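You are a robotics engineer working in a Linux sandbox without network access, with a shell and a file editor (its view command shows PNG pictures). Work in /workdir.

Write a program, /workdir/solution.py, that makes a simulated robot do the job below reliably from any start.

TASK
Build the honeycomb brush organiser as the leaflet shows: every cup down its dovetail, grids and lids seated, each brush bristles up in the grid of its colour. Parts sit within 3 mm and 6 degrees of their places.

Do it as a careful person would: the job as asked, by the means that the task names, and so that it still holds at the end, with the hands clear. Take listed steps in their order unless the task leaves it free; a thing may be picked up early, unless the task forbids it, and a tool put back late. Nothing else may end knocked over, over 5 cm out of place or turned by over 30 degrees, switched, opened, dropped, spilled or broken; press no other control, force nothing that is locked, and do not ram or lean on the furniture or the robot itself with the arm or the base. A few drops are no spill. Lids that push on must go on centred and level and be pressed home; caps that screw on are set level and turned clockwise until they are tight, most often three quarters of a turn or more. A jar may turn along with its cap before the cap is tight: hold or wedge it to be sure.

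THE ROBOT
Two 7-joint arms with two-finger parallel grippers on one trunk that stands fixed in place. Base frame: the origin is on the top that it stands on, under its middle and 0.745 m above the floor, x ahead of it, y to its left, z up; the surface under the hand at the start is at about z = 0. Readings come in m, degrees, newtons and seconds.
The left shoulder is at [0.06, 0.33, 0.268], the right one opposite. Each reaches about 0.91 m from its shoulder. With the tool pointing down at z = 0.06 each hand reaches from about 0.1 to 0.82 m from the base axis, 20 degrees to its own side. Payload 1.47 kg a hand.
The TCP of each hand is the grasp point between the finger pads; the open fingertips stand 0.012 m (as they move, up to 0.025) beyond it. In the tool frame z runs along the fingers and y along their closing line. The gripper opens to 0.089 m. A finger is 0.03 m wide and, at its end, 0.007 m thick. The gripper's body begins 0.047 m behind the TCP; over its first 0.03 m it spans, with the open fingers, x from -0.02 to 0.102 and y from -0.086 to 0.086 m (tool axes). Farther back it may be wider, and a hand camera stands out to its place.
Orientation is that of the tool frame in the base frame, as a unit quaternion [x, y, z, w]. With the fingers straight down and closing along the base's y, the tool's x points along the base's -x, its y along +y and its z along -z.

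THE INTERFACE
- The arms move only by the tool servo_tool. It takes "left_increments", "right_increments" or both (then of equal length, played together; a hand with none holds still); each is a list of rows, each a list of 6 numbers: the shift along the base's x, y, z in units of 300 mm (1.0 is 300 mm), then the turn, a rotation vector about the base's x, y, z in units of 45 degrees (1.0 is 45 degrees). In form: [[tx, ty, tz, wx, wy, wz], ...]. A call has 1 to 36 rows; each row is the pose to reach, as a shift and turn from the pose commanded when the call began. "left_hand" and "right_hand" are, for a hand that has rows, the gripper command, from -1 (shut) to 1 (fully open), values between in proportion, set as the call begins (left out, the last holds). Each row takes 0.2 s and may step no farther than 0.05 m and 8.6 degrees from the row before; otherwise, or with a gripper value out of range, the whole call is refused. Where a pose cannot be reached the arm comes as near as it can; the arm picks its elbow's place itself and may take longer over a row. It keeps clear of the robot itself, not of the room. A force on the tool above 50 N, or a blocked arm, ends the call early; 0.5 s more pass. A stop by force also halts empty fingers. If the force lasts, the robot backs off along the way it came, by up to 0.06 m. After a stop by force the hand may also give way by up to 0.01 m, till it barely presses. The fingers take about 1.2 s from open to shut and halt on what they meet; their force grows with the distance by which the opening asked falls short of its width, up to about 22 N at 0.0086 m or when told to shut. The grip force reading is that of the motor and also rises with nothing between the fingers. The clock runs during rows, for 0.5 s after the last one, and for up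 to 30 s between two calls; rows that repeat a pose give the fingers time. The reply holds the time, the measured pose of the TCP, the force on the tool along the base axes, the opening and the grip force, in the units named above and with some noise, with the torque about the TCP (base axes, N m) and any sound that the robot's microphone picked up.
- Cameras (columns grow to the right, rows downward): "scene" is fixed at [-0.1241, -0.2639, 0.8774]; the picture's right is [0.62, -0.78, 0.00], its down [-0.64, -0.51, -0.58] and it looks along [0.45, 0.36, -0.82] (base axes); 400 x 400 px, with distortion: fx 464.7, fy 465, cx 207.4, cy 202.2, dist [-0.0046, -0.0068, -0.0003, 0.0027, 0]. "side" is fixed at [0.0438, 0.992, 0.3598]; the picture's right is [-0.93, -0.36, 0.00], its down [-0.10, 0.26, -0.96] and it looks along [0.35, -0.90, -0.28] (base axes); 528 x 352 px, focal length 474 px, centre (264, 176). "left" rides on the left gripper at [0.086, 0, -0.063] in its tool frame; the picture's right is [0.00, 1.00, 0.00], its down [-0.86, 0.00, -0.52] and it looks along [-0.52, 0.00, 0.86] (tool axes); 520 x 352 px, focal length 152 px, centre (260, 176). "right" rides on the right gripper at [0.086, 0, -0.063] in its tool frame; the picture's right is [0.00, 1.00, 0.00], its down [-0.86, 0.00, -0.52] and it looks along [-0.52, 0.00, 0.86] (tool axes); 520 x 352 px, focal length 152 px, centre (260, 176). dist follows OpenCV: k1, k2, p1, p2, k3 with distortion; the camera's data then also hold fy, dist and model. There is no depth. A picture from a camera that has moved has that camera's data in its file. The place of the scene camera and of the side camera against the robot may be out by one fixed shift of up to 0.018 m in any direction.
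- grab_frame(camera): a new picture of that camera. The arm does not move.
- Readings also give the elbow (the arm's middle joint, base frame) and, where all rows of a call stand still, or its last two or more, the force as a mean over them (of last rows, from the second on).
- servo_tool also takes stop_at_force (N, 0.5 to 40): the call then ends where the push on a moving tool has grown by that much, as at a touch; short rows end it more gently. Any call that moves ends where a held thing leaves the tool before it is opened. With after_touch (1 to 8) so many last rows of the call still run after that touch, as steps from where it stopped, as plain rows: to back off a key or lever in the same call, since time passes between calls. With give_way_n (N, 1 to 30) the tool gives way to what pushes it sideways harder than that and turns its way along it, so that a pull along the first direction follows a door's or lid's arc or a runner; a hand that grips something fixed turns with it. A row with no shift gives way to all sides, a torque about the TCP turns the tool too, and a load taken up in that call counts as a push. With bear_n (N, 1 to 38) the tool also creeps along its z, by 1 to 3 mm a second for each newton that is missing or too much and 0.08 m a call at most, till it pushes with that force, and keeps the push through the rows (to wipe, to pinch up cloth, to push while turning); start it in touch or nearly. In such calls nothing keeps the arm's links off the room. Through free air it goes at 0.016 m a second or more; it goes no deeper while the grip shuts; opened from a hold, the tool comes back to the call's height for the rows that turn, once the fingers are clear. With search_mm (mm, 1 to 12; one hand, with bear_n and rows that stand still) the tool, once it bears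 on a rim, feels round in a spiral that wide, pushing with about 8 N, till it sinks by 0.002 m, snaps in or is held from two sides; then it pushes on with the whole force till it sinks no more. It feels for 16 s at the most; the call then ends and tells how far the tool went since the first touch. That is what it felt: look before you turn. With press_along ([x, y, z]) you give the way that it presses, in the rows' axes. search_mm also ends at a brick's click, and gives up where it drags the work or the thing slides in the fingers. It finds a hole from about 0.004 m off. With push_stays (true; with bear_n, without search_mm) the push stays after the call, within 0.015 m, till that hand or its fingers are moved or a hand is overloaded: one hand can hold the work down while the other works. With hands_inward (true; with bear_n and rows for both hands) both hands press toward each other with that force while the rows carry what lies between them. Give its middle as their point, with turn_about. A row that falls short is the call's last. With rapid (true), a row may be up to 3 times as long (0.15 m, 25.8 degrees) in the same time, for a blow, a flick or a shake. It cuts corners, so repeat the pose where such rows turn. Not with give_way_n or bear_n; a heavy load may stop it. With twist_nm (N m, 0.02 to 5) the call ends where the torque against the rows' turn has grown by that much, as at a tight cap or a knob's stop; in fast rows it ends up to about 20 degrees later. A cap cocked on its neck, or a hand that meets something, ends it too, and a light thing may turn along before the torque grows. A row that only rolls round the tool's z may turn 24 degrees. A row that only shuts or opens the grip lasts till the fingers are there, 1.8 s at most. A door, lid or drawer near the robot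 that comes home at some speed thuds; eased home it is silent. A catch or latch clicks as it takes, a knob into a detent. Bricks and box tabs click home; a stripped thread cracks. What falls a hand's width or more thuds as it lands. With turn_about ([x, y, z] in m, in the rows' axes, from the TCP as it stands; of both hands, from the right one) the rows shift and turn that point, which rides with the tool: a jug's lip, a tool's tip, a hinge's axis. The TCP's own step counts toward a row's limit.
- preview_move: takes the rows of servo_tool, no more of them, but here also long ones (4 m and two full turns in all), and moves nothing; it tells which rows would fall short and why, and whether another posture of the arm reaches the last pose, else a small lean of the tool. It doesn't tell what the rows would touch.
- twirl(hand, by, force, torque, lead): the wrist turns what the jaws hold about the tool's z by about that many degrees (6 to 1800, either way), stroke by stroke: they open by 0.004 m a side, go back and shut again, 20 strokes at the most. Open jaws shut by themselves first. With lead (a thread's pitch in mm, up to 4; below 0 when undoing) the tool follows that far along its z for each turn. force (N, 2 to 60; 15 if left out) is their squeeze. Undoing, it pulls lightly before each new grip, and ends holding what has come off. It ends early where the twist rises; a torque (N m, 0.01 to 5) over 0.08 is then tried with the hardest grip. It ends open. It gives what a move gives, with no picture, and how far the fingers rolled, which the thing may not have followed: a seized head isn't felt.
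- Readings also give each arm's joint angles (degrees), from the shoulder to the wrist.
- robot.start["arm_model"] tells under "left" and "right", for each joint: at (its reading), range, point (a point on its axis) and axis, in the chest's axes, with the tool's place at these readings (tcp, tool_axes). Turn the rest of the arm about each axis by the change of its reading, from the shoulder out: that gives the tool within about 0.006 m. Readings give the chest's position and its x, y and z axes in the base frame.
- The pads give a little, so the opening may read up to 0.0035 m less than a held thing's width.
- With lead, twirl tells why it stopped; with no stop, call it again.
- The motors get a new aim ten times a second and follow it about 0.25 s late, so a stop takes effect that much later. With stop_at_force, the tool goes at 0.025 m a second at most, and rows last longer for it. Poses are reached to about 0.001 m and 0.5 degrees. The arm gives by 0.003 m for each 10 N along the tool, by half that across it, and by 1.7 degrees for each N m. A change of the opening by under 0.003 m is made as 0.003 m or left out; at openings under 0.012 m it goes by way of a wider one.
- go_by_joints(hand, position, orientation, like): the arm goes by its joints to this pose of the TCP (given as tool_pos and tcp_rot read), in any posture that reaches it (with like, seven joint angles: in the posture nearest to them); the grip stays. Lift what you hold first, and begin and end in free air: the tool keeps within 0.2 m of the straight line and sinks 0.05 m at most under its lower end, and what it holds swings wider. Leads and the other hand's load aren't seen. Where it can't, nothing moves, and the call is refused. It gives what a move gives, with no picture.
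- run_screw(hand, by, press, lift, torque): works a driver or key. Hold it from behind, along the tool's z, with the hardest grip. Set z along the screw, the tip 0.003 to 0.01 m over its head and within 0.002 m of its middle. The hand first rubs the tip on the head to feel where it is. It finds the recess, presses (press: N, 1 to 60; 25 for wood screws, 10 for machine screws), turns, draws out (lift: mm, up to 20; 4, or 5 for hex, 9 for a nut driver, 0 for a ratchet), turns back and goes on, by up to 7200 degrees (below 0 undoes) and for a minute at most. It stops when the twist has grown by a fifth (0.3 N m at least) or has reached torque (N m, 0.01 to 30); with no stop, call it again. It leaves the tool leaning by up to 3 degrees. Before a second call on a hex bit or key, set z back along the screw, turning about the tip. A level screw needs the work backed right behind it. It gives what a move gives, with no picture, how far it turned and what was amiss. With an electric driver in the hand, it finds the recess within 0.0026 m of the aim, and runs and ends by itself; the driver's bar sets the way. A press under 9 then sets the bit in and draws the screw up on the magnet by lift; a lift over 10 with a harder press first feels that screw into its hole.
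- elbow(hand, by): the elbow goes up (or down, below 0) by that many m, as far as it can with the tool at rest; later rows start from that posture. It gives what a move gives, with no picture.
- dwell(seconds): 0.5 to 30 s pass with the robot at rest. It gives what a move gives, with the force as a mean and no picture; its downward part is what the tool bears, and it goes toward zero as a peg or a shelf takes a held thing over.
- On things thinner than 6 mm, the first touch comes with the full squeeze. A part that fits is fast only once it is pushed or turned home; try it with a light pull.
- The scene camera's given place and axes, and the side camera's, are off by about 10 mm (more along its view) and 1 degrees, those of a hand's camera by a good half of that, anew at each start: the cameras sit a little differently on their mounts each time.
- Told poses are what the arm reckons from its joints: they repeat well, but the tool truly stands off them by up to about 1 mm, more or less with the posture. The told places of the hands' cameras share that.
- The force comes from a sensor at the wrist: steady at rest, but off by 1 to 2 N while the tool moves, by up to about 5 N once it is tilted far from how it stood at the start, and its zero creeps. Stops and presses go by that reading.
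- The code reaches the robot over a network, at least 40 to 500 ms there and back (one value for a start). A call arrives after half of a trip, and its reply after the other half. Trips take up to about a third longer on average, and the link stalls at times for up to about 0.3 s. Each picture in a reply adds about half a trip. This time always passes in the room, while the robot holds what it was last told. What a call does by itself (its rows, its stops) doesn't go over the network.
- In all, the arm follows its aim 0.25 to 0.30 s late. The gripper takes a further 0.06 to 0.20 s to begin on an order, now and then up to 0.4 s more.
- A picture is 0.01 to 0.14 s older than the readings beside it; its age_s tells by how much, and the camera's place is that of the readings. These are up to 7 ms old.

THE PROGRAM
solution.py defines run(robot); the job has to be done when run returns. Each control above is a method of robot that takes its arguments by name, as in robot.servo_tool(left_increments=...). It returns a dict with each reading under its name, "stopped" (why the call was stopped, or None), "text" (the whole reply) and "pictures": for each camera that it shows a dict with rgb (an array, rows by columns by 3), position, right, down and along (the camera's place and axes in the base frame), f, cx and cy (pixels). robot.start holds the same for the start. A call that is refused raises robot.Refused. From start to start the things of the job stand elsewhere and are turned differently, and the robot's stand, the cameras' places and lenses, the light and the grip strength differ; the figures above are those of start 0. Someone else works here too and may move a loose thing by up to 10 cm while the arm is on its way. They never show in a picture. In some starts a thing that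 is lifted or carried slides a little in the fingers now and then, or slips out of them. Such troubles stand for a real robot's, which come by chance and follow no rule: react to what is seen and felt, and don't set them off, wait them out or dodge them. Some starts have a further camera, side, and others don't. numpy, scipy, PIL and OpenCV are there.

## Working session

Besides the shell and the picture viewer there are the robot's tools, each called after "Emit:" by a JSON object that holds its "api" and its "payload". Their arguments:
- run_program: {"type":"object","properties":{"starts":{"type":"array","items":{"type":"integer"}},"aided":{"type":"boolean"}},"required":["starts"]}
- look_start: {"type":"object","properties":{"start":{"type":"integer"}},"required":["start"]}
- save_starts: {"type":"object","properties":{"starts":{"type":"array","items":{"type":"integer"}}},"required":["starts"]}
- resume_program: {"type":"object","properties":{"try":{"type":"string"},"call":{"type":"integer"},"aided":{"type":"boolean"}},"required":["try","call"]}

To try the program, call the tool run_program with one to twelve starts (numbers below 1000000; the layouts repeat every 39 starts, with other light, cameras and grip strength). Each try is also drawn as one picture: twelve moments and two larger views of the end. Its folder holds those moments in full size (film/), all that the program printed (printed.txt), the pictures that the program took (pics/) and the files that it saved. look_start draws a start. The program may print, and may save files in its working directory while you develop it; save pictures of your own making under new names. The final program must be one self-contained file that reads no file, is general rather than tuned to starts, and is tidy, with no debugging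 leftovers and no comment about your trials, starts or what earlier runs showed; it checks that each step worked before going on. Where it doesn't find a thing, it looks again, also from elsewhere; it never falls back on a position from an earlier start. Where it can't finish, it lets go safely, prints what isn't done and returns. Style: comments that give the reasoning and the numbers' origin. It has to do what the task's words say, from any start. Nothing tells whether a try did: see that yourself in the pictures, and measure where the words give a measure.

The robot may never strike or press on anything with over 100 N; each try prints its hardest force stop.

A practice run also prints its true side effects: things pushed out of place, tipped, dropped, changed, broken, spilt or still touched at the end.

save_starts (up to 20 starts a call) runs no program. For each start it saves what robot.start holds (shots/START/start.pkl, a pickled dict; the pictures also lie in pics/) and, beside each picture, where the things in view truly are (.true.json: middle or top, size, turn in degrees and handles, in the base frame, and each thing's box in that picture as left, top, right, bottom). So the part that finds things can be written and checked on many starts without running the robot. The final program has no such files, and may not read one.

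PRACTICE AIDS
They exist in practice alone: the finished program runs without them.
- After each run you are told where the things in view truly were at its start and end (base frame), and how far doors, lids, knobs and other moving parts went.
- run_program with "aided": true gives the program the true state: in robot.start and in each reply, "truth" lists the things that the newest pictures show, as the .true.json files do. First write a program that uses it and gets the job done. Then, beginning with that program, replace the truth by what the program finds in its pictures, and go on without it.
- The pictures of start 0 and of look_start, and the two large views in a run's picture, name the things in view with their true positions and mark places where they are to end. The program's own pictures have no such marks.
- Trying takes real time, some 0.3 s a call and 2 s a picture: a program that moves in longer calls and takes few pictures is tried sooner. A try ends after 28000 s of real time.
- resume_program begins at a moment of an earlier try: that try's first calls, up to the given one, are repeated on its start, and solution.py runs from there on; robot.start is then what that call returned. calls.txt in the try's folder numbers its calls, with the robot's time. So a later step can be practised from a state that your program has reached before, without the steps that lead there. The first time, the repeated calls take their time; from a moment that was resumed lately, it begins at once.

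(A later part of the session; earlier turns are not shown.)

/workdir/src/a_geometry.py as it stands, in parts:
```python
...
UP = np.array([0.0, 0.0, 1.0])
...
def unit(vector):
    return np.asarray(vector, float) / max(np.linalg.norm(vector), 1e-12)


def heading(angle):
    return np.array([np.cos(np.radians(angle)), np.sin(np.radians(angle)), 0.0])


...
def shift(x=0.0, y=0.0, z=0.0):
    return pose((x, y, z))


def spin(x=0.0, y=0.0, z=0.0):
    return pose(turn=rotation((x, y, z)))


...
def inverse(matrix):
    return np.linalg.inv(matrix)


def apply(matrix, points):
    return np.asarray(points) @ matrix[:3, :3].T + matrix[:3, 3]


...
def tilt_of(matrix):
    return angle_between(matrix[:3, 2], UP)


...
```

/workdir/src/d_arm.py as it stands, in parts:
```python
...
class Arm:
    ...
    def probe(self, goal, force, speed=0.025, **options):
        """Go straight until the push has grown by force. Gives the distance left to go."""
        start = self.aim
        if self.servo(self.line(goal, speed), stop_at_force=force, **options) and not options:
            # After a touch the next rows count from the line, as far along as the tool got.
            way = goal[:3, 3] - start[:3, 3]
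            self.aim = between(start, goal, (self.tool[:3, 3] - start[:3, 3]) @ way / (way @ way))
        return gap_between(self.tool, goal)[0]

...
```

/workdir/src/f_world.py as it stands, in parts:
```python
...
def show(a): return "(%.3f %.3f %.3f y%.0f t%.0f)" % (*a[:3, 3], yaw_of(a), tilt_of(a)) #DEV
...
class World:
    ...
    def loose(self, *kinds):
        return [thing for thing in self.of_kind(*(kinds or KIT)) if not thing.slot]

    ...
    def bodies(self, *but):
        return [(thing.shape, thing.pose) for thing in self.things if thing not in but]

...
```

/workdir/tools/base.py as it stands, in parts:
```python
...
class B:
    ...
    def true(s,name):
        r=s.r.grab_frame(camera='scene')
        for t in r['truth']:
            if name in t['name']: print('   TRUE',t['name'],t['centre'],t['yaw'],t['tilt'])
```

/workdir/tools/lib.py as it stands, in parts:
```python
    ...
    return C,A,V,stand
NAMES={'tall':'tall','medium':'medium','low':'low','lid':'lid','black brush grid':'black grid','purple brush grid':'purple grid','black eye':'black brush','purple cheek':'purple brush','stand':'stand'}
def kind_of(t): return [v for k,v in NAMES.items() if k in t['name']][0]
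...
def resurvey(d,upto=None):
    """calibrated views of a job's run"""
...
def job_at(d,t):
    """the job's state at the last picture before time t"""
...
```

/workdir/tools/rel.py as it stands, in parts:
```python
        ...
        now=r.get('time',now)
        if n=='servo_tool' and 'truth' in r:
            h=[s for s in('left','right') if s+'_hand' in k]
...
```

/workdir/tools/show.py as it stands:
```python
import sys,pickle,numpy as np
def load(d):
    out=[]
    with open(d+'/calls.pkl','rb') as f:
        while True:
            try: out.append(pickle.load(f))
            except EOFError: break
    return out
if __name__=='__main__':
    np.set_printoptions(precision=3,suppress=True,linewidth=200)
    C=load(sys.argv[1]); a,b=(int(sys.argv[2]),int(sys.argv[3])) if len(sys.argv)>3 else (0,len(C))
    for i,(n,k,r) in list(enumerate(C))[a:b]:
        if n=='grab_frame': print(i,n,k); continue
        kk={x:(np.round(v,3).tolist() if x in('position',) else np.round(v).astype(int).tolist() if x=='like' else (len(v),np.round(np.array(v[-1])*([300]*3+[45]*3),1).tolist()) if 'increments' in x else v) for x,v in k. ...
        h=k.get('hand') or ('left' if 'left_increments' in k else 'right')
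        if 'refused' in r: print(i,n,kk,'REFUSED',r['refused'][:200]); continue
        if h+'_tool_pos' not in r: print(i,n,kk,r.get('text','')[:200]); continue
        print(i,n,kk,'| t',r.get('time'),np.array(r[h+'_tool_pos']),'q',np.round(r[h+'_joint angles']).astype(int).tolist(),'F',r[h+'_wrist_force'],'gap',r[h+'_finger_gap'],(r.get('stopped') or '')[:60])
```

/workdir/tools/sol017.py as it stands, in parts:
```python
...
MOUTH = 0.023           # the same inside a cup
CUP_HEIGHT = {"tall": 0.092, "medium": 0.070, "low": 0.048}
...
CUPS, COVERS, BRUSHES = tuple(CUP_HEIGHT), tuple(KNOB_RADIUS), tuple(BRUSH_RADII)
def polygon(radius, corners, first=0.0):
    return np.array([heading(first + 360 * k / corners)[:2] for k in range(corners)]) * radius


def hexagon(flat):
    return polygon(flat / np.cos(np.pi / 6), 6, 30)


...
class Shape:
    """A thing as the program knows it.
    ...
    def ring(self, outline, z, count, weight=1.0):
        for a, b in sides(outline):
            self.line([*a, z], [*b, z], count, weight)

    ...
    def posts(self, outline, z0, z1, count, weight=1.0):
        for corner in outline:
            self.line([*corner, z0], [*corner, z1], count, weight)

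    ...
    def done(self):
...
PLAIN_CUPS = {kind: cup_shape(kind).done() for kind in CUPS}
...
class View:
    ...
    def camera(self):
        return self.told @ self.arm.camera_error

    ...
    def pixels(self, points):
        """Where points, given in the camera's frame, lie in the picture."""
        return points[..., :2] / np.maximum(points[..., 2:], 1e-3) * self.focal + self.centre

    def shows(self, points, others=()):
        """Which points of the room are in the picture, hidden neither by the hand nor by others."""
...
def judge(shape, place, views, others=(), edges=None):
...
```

```bash
cd /workdir && cat src/c_vision.py
```

```text
# ----------------------------------------------------------------------------
# Vision: a thing is found by laying its shape over the edges in the pictures.
# ----------------------------------------------------------------------------
# Colours against the table's white, in logarithms so that shade changes only the last trait:
# the range of hue (0 is red, 90 blue), of its strength, and of lightness.
ANY = (-180, 180)
PALETTE = {"pink": ((-35, 18), (0.13, 2), ANY), "tan": ((-75, -45), (0.1, 0.42), ANY),
           "green": ((-168, -95), (0.08, 2), ANY), "purple": ((15, 80), (0.18, 2), ANY),
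           "copper": ((-66, -35), (0.3, 2), ANY), "warm": ((-75, -25), (0.12, 2), ANY),
           "white": (ANY, (0, 0.1), (-0.85, 2)), "dark grey": (ANY, (0, 0.2), (-4, -0.35)),
           "black": (ANY, (0, 0.35), (-4, -0.8))}


class View:
    """One picture of a hand camera."""

    def __init__(self, picture, arm):
        axes = np.array([picture["right"], picture["down"], picture["along"]]).T
        self.told = pose(picture["position"], Rotation.from_matrix(axes).as_matrix())
        self.tool = self.told @ inverse(MOUNT)
        self.arm, self.hand = arm, hand_shape(arm.gap)
        self.rgb = np.ascontiguousarray(picture["rgb"], np.uint8)
        self.focal = float(picture["f"])
        self.centre = np.array([picture["cx"], picture["cy"]]) - 0.5   # pixel middles lie on whole numbers
        self.size = np.array(self.rgb.shape[1::-1])
        self.fields = {}

    @property
    def camera(self):
        return self.told @ self.arm.camera_error

    @property
    def tones(self):
        """The picture, smoothed against grain; the root makes edges in shade count like those in light."""
        return self.cached("tones", lambda: cv2.GaussianBlur(16 * np.sqrt(self.rgb + np.float32(8)), (0, 0), 0.6))

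    def cached(self, key, make):
        if key not in self.fields:
            self.fields[key] = make()
        return self.fields[key]

    def pixels(self, points):
        """Where points, given in the camera's frame, lie in the picture."""
        return points[..., :2] / np.maximum(points[..., 2:], 1e-3) * self.focal + self.centre

    def shows(self, points, others=()):
        """Which points of the room are in the picture, hidden neither by the hand nor by others."""
        camera = self.camera
        local = apply(inverse(camera), points)
        spots = self.pixels(local)
        clear = (local[:, 2] > 0.02) & np.all((spots > 3) & (spots < self.size - 4), axis=1)
        for shape, place in [(self.hand, self.tool), *others]:
            if not clear.any():
                break
            back = inverse(place)
            eye, ends = apply(back, camera[:3, 3]), apply(back, points[clear])
            rays = ends - eye
            share = np.clip(rays @ (shape.middle - eye) / (rays * rays).sum(axis=1), 0, 1)
            if np.linalg.norm(eye + rays * share[:, None] - shape.middle, axis=1).min() < shape.reach:
                clear[clear] = ~shape.hides(eye, ends)
        return clear

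    def visible_edges(self, shape, place, others=()):
        marks = shape.edges(apply(inverse(place), self.camera[:3, 3]))
        return marks[self.shows(apply(place, marks[:, :3]), [(shape, place), *others])]

    def match(self, marks, to_camera, span):
        """Look across each mark, span pixels either way, for the picture's edge.

        Gives the edge's offset, how clear it is (0 to 1), the mark's weight, and how the
        offset changes with the twelve numbers of to_camera.
        """
        points = apply(to_camera, marks[:, :3])
        spots = self.pixels(points)
        along = self.pixels(points + marks[:, 3:6] @ to_camera[:3, :3].T * 1e-3) - spots
        scale = np.linalg.norm(along, axis=1) + 1e-9
        along /= scale[:, None]
        across = along[:, ::-1] * (1, -1)
        steps = np.arange(-span - 1, span + 1.01, 0.5)
        line = spots[:, None] + across[:, None] * steps[:, None]
        profile = sum(cv2.remap(self.tones, (line + k * along[:, None]).astype(np.float32), None, cv2.INTER_CUBIC,
                                borderMode=cv2.BORDER_REPLICATE) for k in (-1, 0, 1)) / 3
        slope = np.linalg.norm(profile[:, 2:] - profile[:, :-2], axis=2)
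        before, here, after = slope[:, :-2], slope[:, 1:-1], slope[:, 2:]
        offsets = steps[2:-2] + 0.25 * (after - before) / np.maximum(2 * here - before - after, 1e-6)
        # Grain alone gives slopes of about 2 a pixel; an edge counts half at 6.
        clarity = ((here >= before) & (here > after)) * here ** 2 / (here ** 2 + 6.0 ** 2)
        best = np.arange(len(marks)), (clarity * np.exp(-2 * (steps[2:-2] / span) ** 2)).argmax(axis=1)
        depth = np.maximum(points[:, 2:], 1e-3)
        rate = np.hstack([across, -(across * points[:, :2]).sum(axis=1, keepdims=True) / depth]) * self.focal / depth
        rate = rate[:, :, None] * np.hstack([marks[:, :3], np.ones((len(marks), 1))])[:, None]
        # Marks are about 4 mm apart: those that crowd closer than 3 pixels share their weight.
        weight = marks[:, 6] * np.minimum(1, scale * 4 / 3)
        return np.where(clarity[best] > 0, offsets[best], 0), clarity[best], weight, rate.reshape(-1, 12)

    def edge_field(self, blur):
        """Edge directions, as doubled angles so that dark to light equals light to dark, spread by blur."""
        def make():
            dx, dy = (cv2.Sobel(self.tones, cv2.CV_32F, *order, scale=1 / 8) for order in ((1, 0), (0, 1)))
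            power = (dx * dx + dy * dy).sum(axis=2) + 6.0 ** 2
            field = np.dstack([(dy * dy - dx * dx).sum(axis=2) / power, -2 * (dx * dy).sum(axis=2) / power])
            field = cv2.GaussianBlur(field * self.open_part()[..., None], (0, 0), blur)
            return np.dstack([field, self.open_part()])
        return self.cached(("edges", blur), make)

    def open_part(self):
        """1 where the picture shows the room and 0 where it shows the hand."""
        def make():
            spots = np.dstack(np.meshgrid(np.arange(1.5, self.size[0], 4), np.arange(1.5, self.size[1], 4)))
            rays = np.dstack([(spots - self.centre) / self.focal, np.ones(spots.shape[:2])]).reshape(-1, 3)
            lens = MOUNT @ self.arm.camera_error
            hidden = self.hand.hides(lens[:3, 3], apply(lens, rays)).reshape(spots.shape[:2])
            hidden = ndimage.binary_dilation(hidden)
            return cv2.resize(np.float32(~hidden), tuple(self.size), interpolation=cv2.INTER_NEAREST)
        return self.cached("open", make)

    def painted(self, colour):
        """1 where the picture has a colour of the palette, -1 where it has not, 0 on the hand."""
        def classify():
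            pixels = self.rgb[self.open_part() > 0][::7].astype(np.float32) + 1
            grey = pixels[pixels.max(axis=1) < 1.3 * pixels.min(axis=1)]
            grey = grey if len(grey) > 100 else pixels
            level = grey.sum(axis=1)
            white = np.median(grey[level >= np.percentile(level, 60)], axis=0)     # the table
            red, green, blue = cv2.split(np.log(cv2.GaussianBlur(self.rgb / white, (0, 0), 0.7) + 0.03))
            traits = (np.degrees(np.arctan2(blue - green, red - green)), np.hypot(blue - green, red - green),
                      (red + green + blue) / 3)
            inside = {name: np.all([(low <= trait) & (trait <= high) for trait, (low, high) in zip(traits, bounds)],
                                   axis=0) for name, bounds in PALETTE.items()}
            return {name: np.int8((2 * mask - 1) * self.open_part()) for name, mask in inside.items()}
        return self.cached("palette", classify)[colour]

    def colour_votes(self, points, colour):
        """The same at points of the room, with 0 for those outside the picture."""
        spots = np.round(self.pixels(apply(inverse(self.camera), points))).astype(int)
        within = np.all((spots >= 0) & (spots < self.size), axis=-1)
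        return self.painted(colour)[spots[..., 1] * within, spots[..., 0] * within] * within

    def nearness(self, points):
        """How much this view counts at the points: less and less beyond 0.2 m."""
        return np.float32(np.minimum(1, 0.2 / np.linalg.norm(points - self.camera[:3, 3], axis=-1)) ** 3)


class Fit:
    """How a shape lies over the pictures: its pose, the share of its visible edges that the
    pictures bear out, and how much of it was visible (in marks)."""

    def __init__(self, place, support, seen):
        self.pose, self.support, self.seen = place, support, seen


def adjust(terms, slack, spans):
    """Least squares on the distances from marks to the pictures' edges.

    terms: (view, marks, function from the unknowns to the marks' frame in the camera's)
    slack: how far each unknown is expected to lie from 0
    spans: how many pixels far to look for edges, round by round
    """
    unknowns, steps = np.zeros(len(slack)), np.eye(len(slack)) * 0.01
    prior = np.diag(0.5 / np.square(slack))     # edges are good to about 0.7 pixels, as neighbours err alike
    terms = [term for term in terms if len(term[1])]
    for span in spans if terms else ():
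        rows = []
        for view, marks, frame in terms:
            now = frame(unknowns)
            offset, clarity, weight, rate = view.match(marks, now, span)
            change = np.array([(frame(unknowns + step) - now)[:3].ravel() for step in steps]).T / 0.01
            rows.append(np.column_stack([offset, clarity * weight, rate @ change]))
        rows = np.vstack(rows)
        offset, weight, jacobian, move = rows[:, 0], rows[:, 1], rows[:, 2:], np.zeros(len(slack))
        for _ in range(4):
            robust = weight / (1 + ((offset - jacobian @ move) / (0.25 * span)) ** 2)
            move = np.linalg.solve(jacobian.T @ (jacobian * robust[:, None]) + prior,
                                   jacobian.T @ (robust * offset) - prior @ unknowns)
        unknowns = unknowns + move
    return unknowns


def judge(shape, place, views, others=(), edges=None):
    borne = seen = 0.0
    for view in views:
        marks = view.visible_edges(shape, place, others) if edges is None else edges(view)
        if len(marks):
            offset, clarity, weight, _ = view.match(marks, inverse(view.camera) @ place, 2)
            borne += (weight * clarity * np.exp(-(offset / 0.8) ** 2)).sum()
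            seen += weight.sum()
    return Fit(place, borne / max(seen, 1e-6), seen)


# Slack in millimetres and degrees along and about a thing's own axes.
FREE = (8, 8, 8, 10, 10, 10)
ON_TABLE = (8, 8, 0.01, 0.01, 0.01, 8)
WIDE, NARROW = (5, 4, 3, 2, 2, 1.5), (3, 2, 1.5, 1.5)


def refine(shape, place, views, others=(), slack=FREE, spans=WIDE, pivot=None):
    """Settle a rough pose onto the pictures' edges. The slack counts from pivot, a pose in the shape's frame."""
    pivot = shift(*shape.middle) if pivot is None else pivot
    start, back = place @ pivot, inverse(pivot)
    terms = [(view, view.visible_edges(shape, place, others),
              lambda x, first=inverse(view.camera) @ start: first @ nudge(x) @ back) for view in views]
    return judge(shape, start @ nudge(adjust(terms, slack, spans)) @ back, views, others)


def sweep(view, marks, places, blur):
    """Lay marks, already turned, at many places of the room: the same marks at all, or its own at each.

    Gives for each place the agreement with the picture's edges and the weight of the marks in sight.
    """
    back, marks = np.float32(inverse(view.camera)), np.float32(marks)
    points, along = (marks[..., k:k + 3] @ back[:3, :3].T for k in (0, 3))
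    origins = apply(back, np.float32(places))
    x, y, z = (origins[:, k, None] + points[..., k] for k in range(3))
    z = np.maximum(z, 1e-3)
    x, y = x / z, y / z
    dx, dy = along[..., 0] - x * along[..., 2], along[..., 1] - y * along[..., 2]
    centre = np.float32(view.centre)
    found = cv2.remap(view.edge_field(blur), x * view.focal + centre[0], y * view.focal + centre[1], cv2.INTER_LINEAR)
    agreement = (found[..., 0] * (dx * dx - dy * dy) + found[..., 1] * 2 * dx * dy) / (dx * dx + dy * dy + 1e-6)
    return (agreement * marks[..., 6]).sum(axis=1), (found[..., 2] * marks[..., 6]).sum(axis=1)


def search(marks_for, turns, places, views, blur=1.5):
    """Try every turn at every place; give each place's best score and the turn that has it.

    marks_for(view, turn) gives the marks to try, about the point that is to lie at the place.
    Views count the more the nearer they are and the more of the marks they show.
    """
    scores = np.zeros((len(turns), len(places)), np.float32)
    nearness = [view.nearness(places) for view in views]
    for row, turn in zip(scores, turns):
        total = np.full(len(places), 2.0, np.float32)     # keeps a few stray marks from scoring high
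        for view, near in zip(views, nearness):
            marks = marks_for(view, turn)
            if len(marks) and near.max() > 0.05:
                marks = np.hstack([marks[:, :3] @ turn.T, marks[:, 3:6] @ turn.T, marks[:, 6:]])
                agreement, weight = sweep(view, marks, places, blur)
                row += agreement * near
                total += weight * near
        row /= total
    return scores.max(axis=0), scores.argmax(axis=0)


def lattice(low, high, step):
    axes = [np.linspace(a, b, int(round((b - a) / step)) + 1) for a, b in zip(low, high)]
    return np.array(np.meshgrid(*axes)).reshape(3, -1).T


def peaks(scores, places, apart, most):
    """Indices of the best places that lie at least apart from each other."""
    scores, found = scores.copy(), []
    while len(found) < most and scores.max(initial=0) > 0:
        found.append(scores.argmax())
        scores[np.linalg.norm(places - places[found[-1]], axis=1) < apart] = 0
    return found
```

```bash
cd /workdir && cat > /tmp/t.py <<'EOF'
from lib import *
C=load('runs/020_start0'); now=0
for n,k,r in C:
    now=r.get('time',now)
    if (403<now<444 or 464<now<484) and n=='servo_tool':
        g=[t for t in r['truth'] if ('purple brush grid' if now<450 else 'black brush grid') in t['name']][0]
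        c=min([t for t in r['truth'] if 'tall' in t['name']],key=lambda t:np.linalg.norm(np.subtract(t['centre'],g['centre'])))
        ax=np.array(c['centre'])+heading(c['yaw'])*.0031
        print(now,k.get('stop_at_force'),'grid',g['centre'],g['yaw'],g['tilt'],'cup',c['centre'],c['yaw'],c['tilt'],'off',((g['centre']-ax)*1000).round(1)[:2],'tool',r['right_tool_pos'])
EOF
./py /tmp/t.py
```

```text
403.3 None grid [0.324, 0.113, 0.151] -90.0 1 cup [0.315, 0.115, 0.058] -32.0 0 off [ 6.4 -0.4] tool [0.2062, -0.7763, 0.3003]
405.4 5 grid [0.324, 0.113, 0.122] -90.0 1 cup [0.315, 0.115, 0.058] -32.0 0 off [ 6.4 -0.4] tool [0.2062, -0.7763, 0.3003]
406.4 None grid [0.319, 0.116, 0.123] -89.0 0 cup [0.315, 0.115, 0.058] -32.0 0 off [1.4 2.6] tool [0.2062, -0.7763, 0.3003]
407.6 5 grid [0.32, 0.116, 0.117] -89.0 1 cup [0.315, 0.115, 0.058] -32.0 0 off [2.4 2.6] tool [0.2062, -0.7763, 0.3003]
408.8 10 grid [0.32, 0.116, 0.117] -89.0 2 cup [0.315, 0.115, 0.058] -32.0 0 off [2.4 2.6] tool [0.2062, -0.7764, 0.3003]
409.9 None grid [0.32, 0.116, 0.123] -89.0 2 cup [0.315, 0.115, 0.058] -32.0 0 off [2.4 2.6] tool [0.2062, -0.7763, 0.3003]
410.9 None grid [0.32, 0.115, 0.123] -89.0 2 cup [0.315, 0.115, 0.058] -32.0 0 off [2.4 1.6] tool [0.2062, -0.7763, 0.3003]
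412.1 5 grid [0.32, 0.116, 0.117] -89.0 2 cup [0.315, 0.115, 0.058] -32.0 0 off [2.4 2.6] tool [0.2062, -0.7763, 0.3003]
413.3 10 grid [0.32, 0.116, 0.117] -89.0 2 cup [0.315, 0.115, 0.058] -32.0 0 off [2.4 2.6] tool [0.2062, -0.7763, 0.3003]
414.3 None grid [0.32, 0.116, 0.124] -89.0 2 cup [0.315, 0.115, 0.058] -32.0 0 off [2.4 2.6] tool [0.2062, -0.7764, 0.3003]
415.4 None grid [0.318, 0.118, 0.123] -89.0 2 cup [0.315, 0.115, 0.058] -32.0 0 off [0.4 4.6] tool [0.2062, -0.7763, 0.3003]
416.4 None grid [0.319, 0.118, 0.124] -89.0 2 cup [0.315, 0.115, 0.058] -32.0 0 off [1.4 4.6] tool [0.2062, -0.7763, 0.3003]
417.7 5 grid [0.32, 0.117, 0.117] -89.0 2 cup [0.315, 0.115, 0.058] -32.0 0 off [2.4 3.6] tool [0.2062, -0.7763, 0.3003]
418.9 10 grid [0.32, 0.118, 0.117] -89.0 2 cup [0.315, 0.115, 0.058] -32.0 0 off [2.4 4.6] tool [0.2062, -0.7764, 0.3003]
419.9 None grid [0.32, 0.118, 0.124] -89.0 2 cup [0.315, 0.115, 0.058] -32.0 0 off [2.4 4.6] tool [0.2062, -0.7763, 0.3003]
420.9 None grid [0.316, 0.115, 0.123] -89.0 2 cup [0.315, 0.115, 0.058] -32.0 0 off [-1.6  1.6] tool [0.2062, -0.7763, 0.3003]
422.0 None grid [0.318, 0.115, 0.124] -88.0 2 cup [0.315, 0.115, 0.058] -32.0 0 off [0.4 1.6] tool [0.2062, -0.7763, 0.3003]
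423.3 5 grid [0.318, 0.115, 0.117] -88.0 2 cup [0.315, 0.115, 0.058] -32.0 1 off [0.4 1.6] tool [0.2062, -0.7763, 0.3003]
424.6 10 grid [0.318, 0.115, 0.117] -88.0 2 cup [0.316, 0.116, 0.058] -30.0 0 off [-0.7  0.5] tool [0.2062, -0.7763, 0.3003]
425.6 None grid [0.317, 0.116, 0.124] -88.0 2 cup [0.316, 0.116, 0.058] -30.0 0 off [-1.7  1.5] tool [0.2062, -0.7763, 0.3003]
426.6 None grid [0.32, 0.117, 0.124] -89.0 2 cup [0.316, 0.116, 0.058] -30.0 0 off [1.3 2.5] tool [0.2062, -0.7763, 0.3003]
427.6 None grid [0.32, 0.117, 0.124] -89.0 2 cup [0.316, 0.116, 0.058] -30.0 0 off [1.3 2.5] tool [0.2062, -0.7763, 0.3003]
428.9 5 grid [0.32, 0.117, 0.117] -89.0 2 cup [0.316, 0.116, 0.058] -30.0 0 off [1.3 2.5] tool [0.2062, -0.7763, 0.3003]
430.1 10 grid [0.321, 0.117, 0.117] -89.0 2 cup [0.316, 0.116, 0.058] -30.0 0 off [2.3 2.5] tool [0.2062, -0.7763, 0.3003]
431.1 None grid [0.32, 0.117, 0.125] -89.0 2 cup [0.316, 0.116, 0.058] -30.0 0 off [1.3 2.5] tool [0.2062, -0.7764, 0.3003]
432.2 None grid [0.316, 0.117, 0.124] -89.0 2 cup [0.316, 0.116, 0.058] -30.0 0 off [-2.7  2.5] tool [0.2062, -0.7763, 0.3003]
433.2 None grid [0.317, 0.117, 0.124] -89.0 2 cup [0.316, 0.116, 0.058] -30.0 0 off [-1.7  2.5] tool [0.2062, -0.7763, 0.3003]
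434.5 5 grid [0.318, 0.117, 0.117] -89.0 2 cup [0.316, 0.116, 0.058] -30.0 0 off [-0.7  2.5] tool [0.2062, -0.7763, 0.3003]
435.8 10 grid [0.318, 0.117, 0.117] -89.0 2 cup [0.316, 0.116, 0.058] -30.0 0 off [-0.7  2.5] tool [0.2062, -0.7763, 0.3003]
436.8 None grid [0.317, 0.117, 0.125] -89.0 2 cup [0.316, 0.116, 0.058] -30.0 0 off [-1.7  2.5] tool [0.2063, -0.7763, 0.3003]
438.0 None grid [0.318, 0.114, 0.124] -89.0 2 cup [0.316, 0.116, 0.058] -30.0 0 off [-0.7 -0.5] tool [0.2063, -0.7763, 0.3003]
439.0 None grid [0.319, 0.114, 0.124] -89.0 2 cup [0.316, 0.116, 0.058] -30.0 0 off [ 0.3 -0.5] tool [0.2062, -0.7763, 0.3003]
440.8 5 grid [0.32, 0.114, 0.109] -89.0 0 cup [0.316, 0.116, 0.058] -30.0 0 off [ 1.3 -0.5] tool [0.2062, -0.7764, 0.3003]
441.6 12 grid [0.319, 0.114, 0.109] -89.0 0 cup [0.316, 0.116, 0.058] -30.0 0 off [ 0.3 -0.5] tool [0.2062, -0.7763, 0.3003]
443.1 None grid [0.319, 0.114, 0.109] -89.0 0 cup [0.316, 0.116, 0.058] -30.0 0 off [ 0.3 -0.5] tool [0.2062, -0.7763, 0.3003]
464.6 5 grid [0.325, 0.169, 0.124] 150.0 0 cup [0.316, 0.165, 0.058] 29.0 0 off [6.3 2.5] tool [0.2062, -0.7763, 0.3003]
465.9 None grid [0.319, 0.166, 0.125] 150.0 1 cup [0.316, 0.165, 0.058] 29.0 0 off [ 0.3 -0.5] tool [0.2062, -0.7763, 0.3003]
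466.9 None grid [0.319, 0.166, 0.125] 149.0 0 cup [0.316, 0.165, 0.058] 29.0 0 off [ 0.3 -0.5] tool [0.2062, -0.7763, 0.3003]
468.3 5 grid [0.321, 0.166, 0.117] 149.0 2 cup [0.316, 0.165, 0.058] 29.0 0 off [ 2.3 -0.5] tool [0.2062, -0.7764, 0.3003]
469.5 10 grid [0.321, 0.166, 0.117] 149.0 2 cup [0.316, 0.165, 0.058] 29.0 0 off [ 2.3 -0.5] tool [0.2062, -0.7763, 0.3003]
470.5 None grid [0.32, 0.167, 0.124] 149.0 1 cup [0.316, 0.165, 0.058] 28.0 0 off [1.3 0.5] tool [0.2062, -0.7763, 0.3003]
471.5 None grid [0.321, 0.166, 0.125] 149.0 2 cup [0.316, 0.165, 0.058] 28.0 0 off [ 2.3 -0.5] tool [0.2062, -0.7763, 0.3003]
472.6 None grid [0.321, 0.167, 0.125] 149.0 1 cup [0.316, 0.165, 0.058] 28.0 0 off [2.3 0.5] tool [0.2062, -0.7763, 0.3003]
473.9 5 grid [0.322, 0.167, 0.117] 149.0 1 cup [0.316, 0.165, 0.058] 28.0 0 off [3.3 0.5] tool [0.2062, -0.7763, 0.3003]
475.1 10 grid [0.322, 0.167, 0.117] 149.0 2 cup [0.316, 0.165, 0.058] 28.0 0 off [3.3 0.5] tool [0.2062, -0.7763, 0.3003]
476.1 None grid [0.321, 0.167, 0.124] 149.0 1 cup [0.316, 0.165, 0.058] 28.0 0 off [2.3 0.5] tool [0.2062, -0.7763, 0.3003]
477.1 None grid [0.318, 0.167, 0.124] 149.0 1 cup [0.316, 0.165, 0.058] 28.0 0 off [-0.7  0.5] tool [0.2063, -0.7763, 0.3003]
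478.2 None grid [0.318, 0.168, 0.124] 149.0 1 cup [0.316, 0.165, 0.058] 28.0 0 off [-0.7  1.5] tool [0.2062, -0.7763, 0.3003]
479.9 5 grid [0.318, 0.167, 0.109] 149.0 0 cup [0.316, 0.165, 0.058] 28.0 0 off [-0.7  0.5] tool [0.2062, -0.7763, 0.3003]
480.8 12 grid [0.319, 0.167, 0.108] 149.0 0 cup [0.316, 0.165, 0.058] 28.0 0 off [0.3 0.5] tool [0.2062, -0.7763, 0.3003]
482.2 None grid [0.319, 0.167, 0.108] 148.0 0 cup [0.316, 0.165, 0.058] 28.0 0 off [0.3 0.5] tool [0.2062, -0.7763, 0.3003]
483.6 None grid [0.319, 0.167, 0.109] 148.0 0 cup [0.316, 0.165, 0.058] 28.0 0 off [0.3 0.5] tool [0.2062, -0.7763, 0.3003]
```

```bash
cd /workdir && ls runs | tr '\n' ' '; cat > /tmp/t.py <<'EOF'
from lib import *
for s in range(39):
    T={}
    for f in glob.glob(f'shots/{s}/pics/*.true.json'):
        for t in json.load(open(f))['things']: T[(t['name'],tuple(t['centre']))]=t
    b=[(t['name'][:9],t['centre'],t['yaw'],t['tilt']) for t in T.values() if t['tilt']>24]
    if b: print(s,len(T),b)
EOF
./py /tmp/t.py; grep -v "travel" runs/020_start4/printed.txt | head; sed -n 18,32p runs/020_start4/printed.txt
```

```text
003_start0 004_start2 005_start2 006_start0 006_start22 006_start4 006_start9 007_start9 008_start9 009_start9 010_start9 011_start2 012_start1 012_start3 013_start0 013_start1 013_start3 013_start5 014_start5 015_start5 016_start5 017_start0 017_start3 017_start5 017_start6 018_start6 019_start0 019_start11 019_start12 019_start2 019_start4 019_start5 019_start7 019_start9 020_start0 020_start11 020_start2 020_start4 020_start5 020_start9 4 16 [('tall hexa', [0.409, 0.308, 0.024], -173.0, 90)]
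9 16 [('tall hexa', [0.476, 0.406, 0.043], -101.0, 59)]
11 16 [('tall hexa', [0.23, 0.359, 0.024], -166.0, 90)]
22 16 [('tall hexa', [0.345, 0.308, 0.034], -162.0, 77)]
25 16 [('tall hexa', [0.484, 0.354, 0.044], 100.0, 56)]
49 calibrated left 6 0.82 (0.201 0.187 0.000 y53 t0) d(-2.1 -9.2 -8.3|-0.7 0.1 0.4)
Setback: the right camera does not see the stand well enough.
130 calibrated left 6 0.83 (0.201 0.187 0.000 y52 t0) d(-1.1 -8.9 -8.6|-0.6 -0.1 0.3)
Setback: the right camera does not see the stand well enough.
219 calibrated left 6 0.82 (0.201 0.187 0.000 y52 t0) d(-1.9 -9.0 -7.8|-0.5 0.1 0.5)
Setback: the right camera does not see the stand well enough.
Not done: nothing is built, as the stand or the leaflet was not found.
VERDICT 
calls 127 sim 252.4 real 249 cpu 7
62 travel right (0.398 -0.134 0.217 y100 t165) [37, -9, 0, 129, -14, 68, 123] 1
66 travel right (0.209 -0.067 0.217 y128 t165) [70, -26, 0, 143, -13, 72, 127] 1
68 travel right (0.377 0.018 0.217 y120 t165) [54, 5, 0, 112, -15, 69, 120] 1
72 travel right (0.197 0.080 0.217 y143 t165) [78, -2, 0, 120, -15, 68, 122] 1
Setback: the right camera does not see the stand well enough.
75 travel right (0.205 -0.777 0.300 y-2 t180) [-72, -2, 0, 107, 0, 75, 0] 2
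83 travel left (0.308 0.133 0.217 y30 t165) [30, -23, 0, 141, 14, 71, -126] 2
88 travel left (0.447 0.236 0.217 y57 t165) [6, -8, 0, 127, 14, 68, -123] 1
92 travel left (0.284 0.318 0.217 y60 t165) [-9, -43, 0, 154, 12, 79, -132] 1
95 travel left (0.420 0.406 0.217 y82 t165) [-20, -14, 0, 133, 14, 69, -124] 1
99 travel left (0.232 0.484 0.217 y105 t165) [-54, -42, 0, 153, 12, 78, -132] 1
102 travel left (0.392 0.564 0.217 y106 t165) [-42, -6, 0, 126, 14, 68, -123] 1
104 travel left (0.205 0.629 0.217 y133 t165) [-73, -20, 0, 139, 14, 70, -126] 1
107 travel left (0.373 0.716 0.217 y123 t165) [-57, 10, 0, 106, 15, 70, -119] 1
109 travel left (0.187 0.136 0.213 y-105 t170) [64, -43, 0, 154, -7, 76, 140] 2
```

```bash
cd /workdir && cat > tools/ends.py <<'EOF'
from lib import *
def mouth_shape(kind):
    shape,h=Shape(),CUP_HEIGHT[kind]
    shape.ring(hexagon(MOUTH),h,5)
    shape.posts(hexagon(MOUTH),h-.03,h,4)
    shape.skin+=[(0,0,0),(0,0,h)]
    return shape.done()
M={k:mouth_shape(k) for k in CUPS}
def cues(kind,P,v,others):
    out=[]; h=CUP_HEIGHT[kind]
    for E in (P,P@shift(z=h)@spin(x=180)):
        c=apply(E,UP*h); r=v.camera[:3,3]-c; cos=unit(r)@E[:3,2]
        if cos<.1 or not v.shows(c[None]+E[:3,2]*.001,others)[0]: out.append(None); continue
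        f=judge(M[kind],E,[v],[(PLAIN_CUPS[kind],E),*others])
        def tone(p): 
            s=v.pixels(apply(inverse(v.camera),apply(E,p))); return cv2.remap(cv2.GaussianBlur(v.rgb.astype(np.float32),(0,0),.5),np.float32(s[None]),None,cv2.INTER_LINEAR)[0].mean(1)
        inner=tone(np.array([(*p,h) for p in polygon(.012,6)]+[(0,0,h)])); rim=tone(np.array([(*p,h) for p in polygon(.02425,6)]))
        out.append('d%.2f cos%.2f sup %.2f/%2d in %3d rim %3d r%.2f'%(np.linalg.norm(r),cos,f.support,f.seen,np.median(inner),np.median(rim),np.median(inner)/np.median(rim)))
    return out
if __name__=='__main__':
  d=sys.argv[1]; t0,t1=map(float,sys.argv[2:4]); C,A,V,stand=resurvey(d); J=job_at(d,float(sys.argv[4]))
  for th in J.world.loose(*CUPS):
    if len(sys.argv)>5 or tilt_of(th.pose)>30:
        print(th.kind,show(th.pose))
        for v in V:
            if t0<=v.t<=t1 and np.linalg.norm(v.camera[:3,3]-th.middle)<.34:
                c=cues(th.kind,th.pose,v,J.world.bodies(th))
                if any(c): print('  ',v.t,'mouth:',c[0],'| foot:',c[1])
EOF
./py tools/ends.py runs/020_start11 0 204 204; ./py tools/ends.py runs/020_start11 222 272 272;  ./py tools/ends.py runs/020_start11 291 340 340; ./py tools/ends.py runs/020_start9 0 155 155
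```

```text
tall (0.240 0.313 0.024 y164 t88)
   9.8 mouth: None | foot: d0.30 cos0.42 sup 0.51/21 in  44 rim  61 r0.72
   12.1 mouth: None | foot: d0.32 cos0.26 sup 0.53/23 in  58 rim 116 r0.50
   19.4 mouth: d0.28 cos0.35 sup 0.37/26 in  87 rim 103 r0.84 | foot: None
   29.9 mouth: None | foot: d0.28 cos0.33 sup 0.34/26 in  57 rim  75 r0.76
   33.0 mouth: None | foot: d0.25 cos0.40 sup 0.56/31 in  33 rim  89 r0.37
   35.5 mouth: None | foot: d0.29 cos0.49 sup 0.55/20 in  32 rim  63 r0.52
   37.5 mouth: None | foot: d0.25 cos0.55 sup 0.42/36 in  35 rim  47 r0.75
   56.2 mouth: None | foot: d0.26 cos0.34 sup 0.35/27 in  39 rim  95 r0.42
   58.8 mouth: None | foot: d0.26 cos0.16 sup 0.38/23 in  74 rim 108 r0.68
   61.5 mouth: None | foot: d0.25 cos0.53 sup 0.39/35 in  36 rim  59 r0.61
   124.4 mouth: None | foot: d0.27 cos0.16 sup 0.60/17 in  91 rim  88 r1.03
   163.2 mouth: None | foot: d0.32 cos0.23 sup 0.50/11 in  36 rim  58 r0.62
   187.4 mouth: None | foot: d0.24 cos0.10 sup 0.48/19 in 119 rim 142 r0.84
   201.0 mouth: d0.22 cos0.21 sup 0.59/21 in  91 rim  99 r0.92 | foot: None
   203.2 mouth: d0.13 cos0.33 sup 0.25/33 in  90 rim 101 r0.89 | foot: None
tall (0.391 0.380 0.092 y98 t179)
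   223.4 mouth: None | foot: d0.15 cos0.48 sup 0.37/36 in  70 rim 105 r0.66
   225.2 mouth: None | foot: d0.16 cos0.90 sup 0.20/34 in  69 rim  66 r1.03
   227.8 mouth: None | foot: d0.16 cos0.89 sup 0.21/35 in  75 rim  77 r0.98
   231.2 mouth: None | foot: d0.16 cos0.90 sup 0.28/34 in  64 rim  78 r0.83
   233.5 mouth: None | foot: d0.15 cos0.87 sup 0.30/37 in  64 rim  70 r0.92
   235.1 mouth: None | foot: d0.12 cos0.76 sup 0.18/41 in  52 rim  70 r0.75
   245.4 mouth: None | foot: d0.16 cos0.90 sup 0.30/36 in  71 rim  73 r0.96
   247.5 mouth: None | foot: d0.16 cos0.90 sup 0.21/36 in  68 rim  73 r0.94
   250.2 mouth: None | foot: d0.16 cos0.90 sup 0.25/36 in  77 rim  77 r0.99
   252.9 mouth: None | foot: d0.16 cos0.90 sup 0.18/34 in  70 rim  66 r1.06
   254.6 mouth: None | foot: d0.16 cos0.90 sup 0.17/34 in  77 rim  72 r1.06
   257.1 mouth: None | foot: d0.17 cos0.89 sup 0.25/35 in  68 rim  72 r0.95
   260.5 mouth: None | foot: d0.16 cos0.90 sup 0.22/34 in  69 rim  84 r0.83
   269.4 mouth: None | foot: d0.17 cos0.91 sup 0.25/34 in 179 rim 165 r1.09
   271.2 mouth: None | foot: d0.13 cos0.84 sup 0.17/36 in 156 rim 150 r1.04
tall (0.424 0.411 0.026 y106 t91)
   292.5 mouth: None | foot: d0.17 cos0.62 sup 0.32/36 in  78 rim  74 r1.06
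   329.4 mouth: None | foot: d0.22 cos0.11 sup 0.65/20 in  80 rim  69 r1.16
tall (0.436 0.398 0.022 y63 t60)
   15.1 mouth: d0.27 cos0.13 sup 0.67/21 in  79 rim  83 r0.95 | foot: None
   100.0 mouth: d0.22 cos0.24 sup 0.72/21 in  17 rim  46 r0.38 | foot: None
   102.5 mouth: d0.20 cos0.63 sup 0.39/31 in  14 rim  44 r0.33 | foot: None
   106.1 mouth: d0.21 cos0.31 sup 0.61/24 in  31 rim  64 r0.48 | foot: None
```

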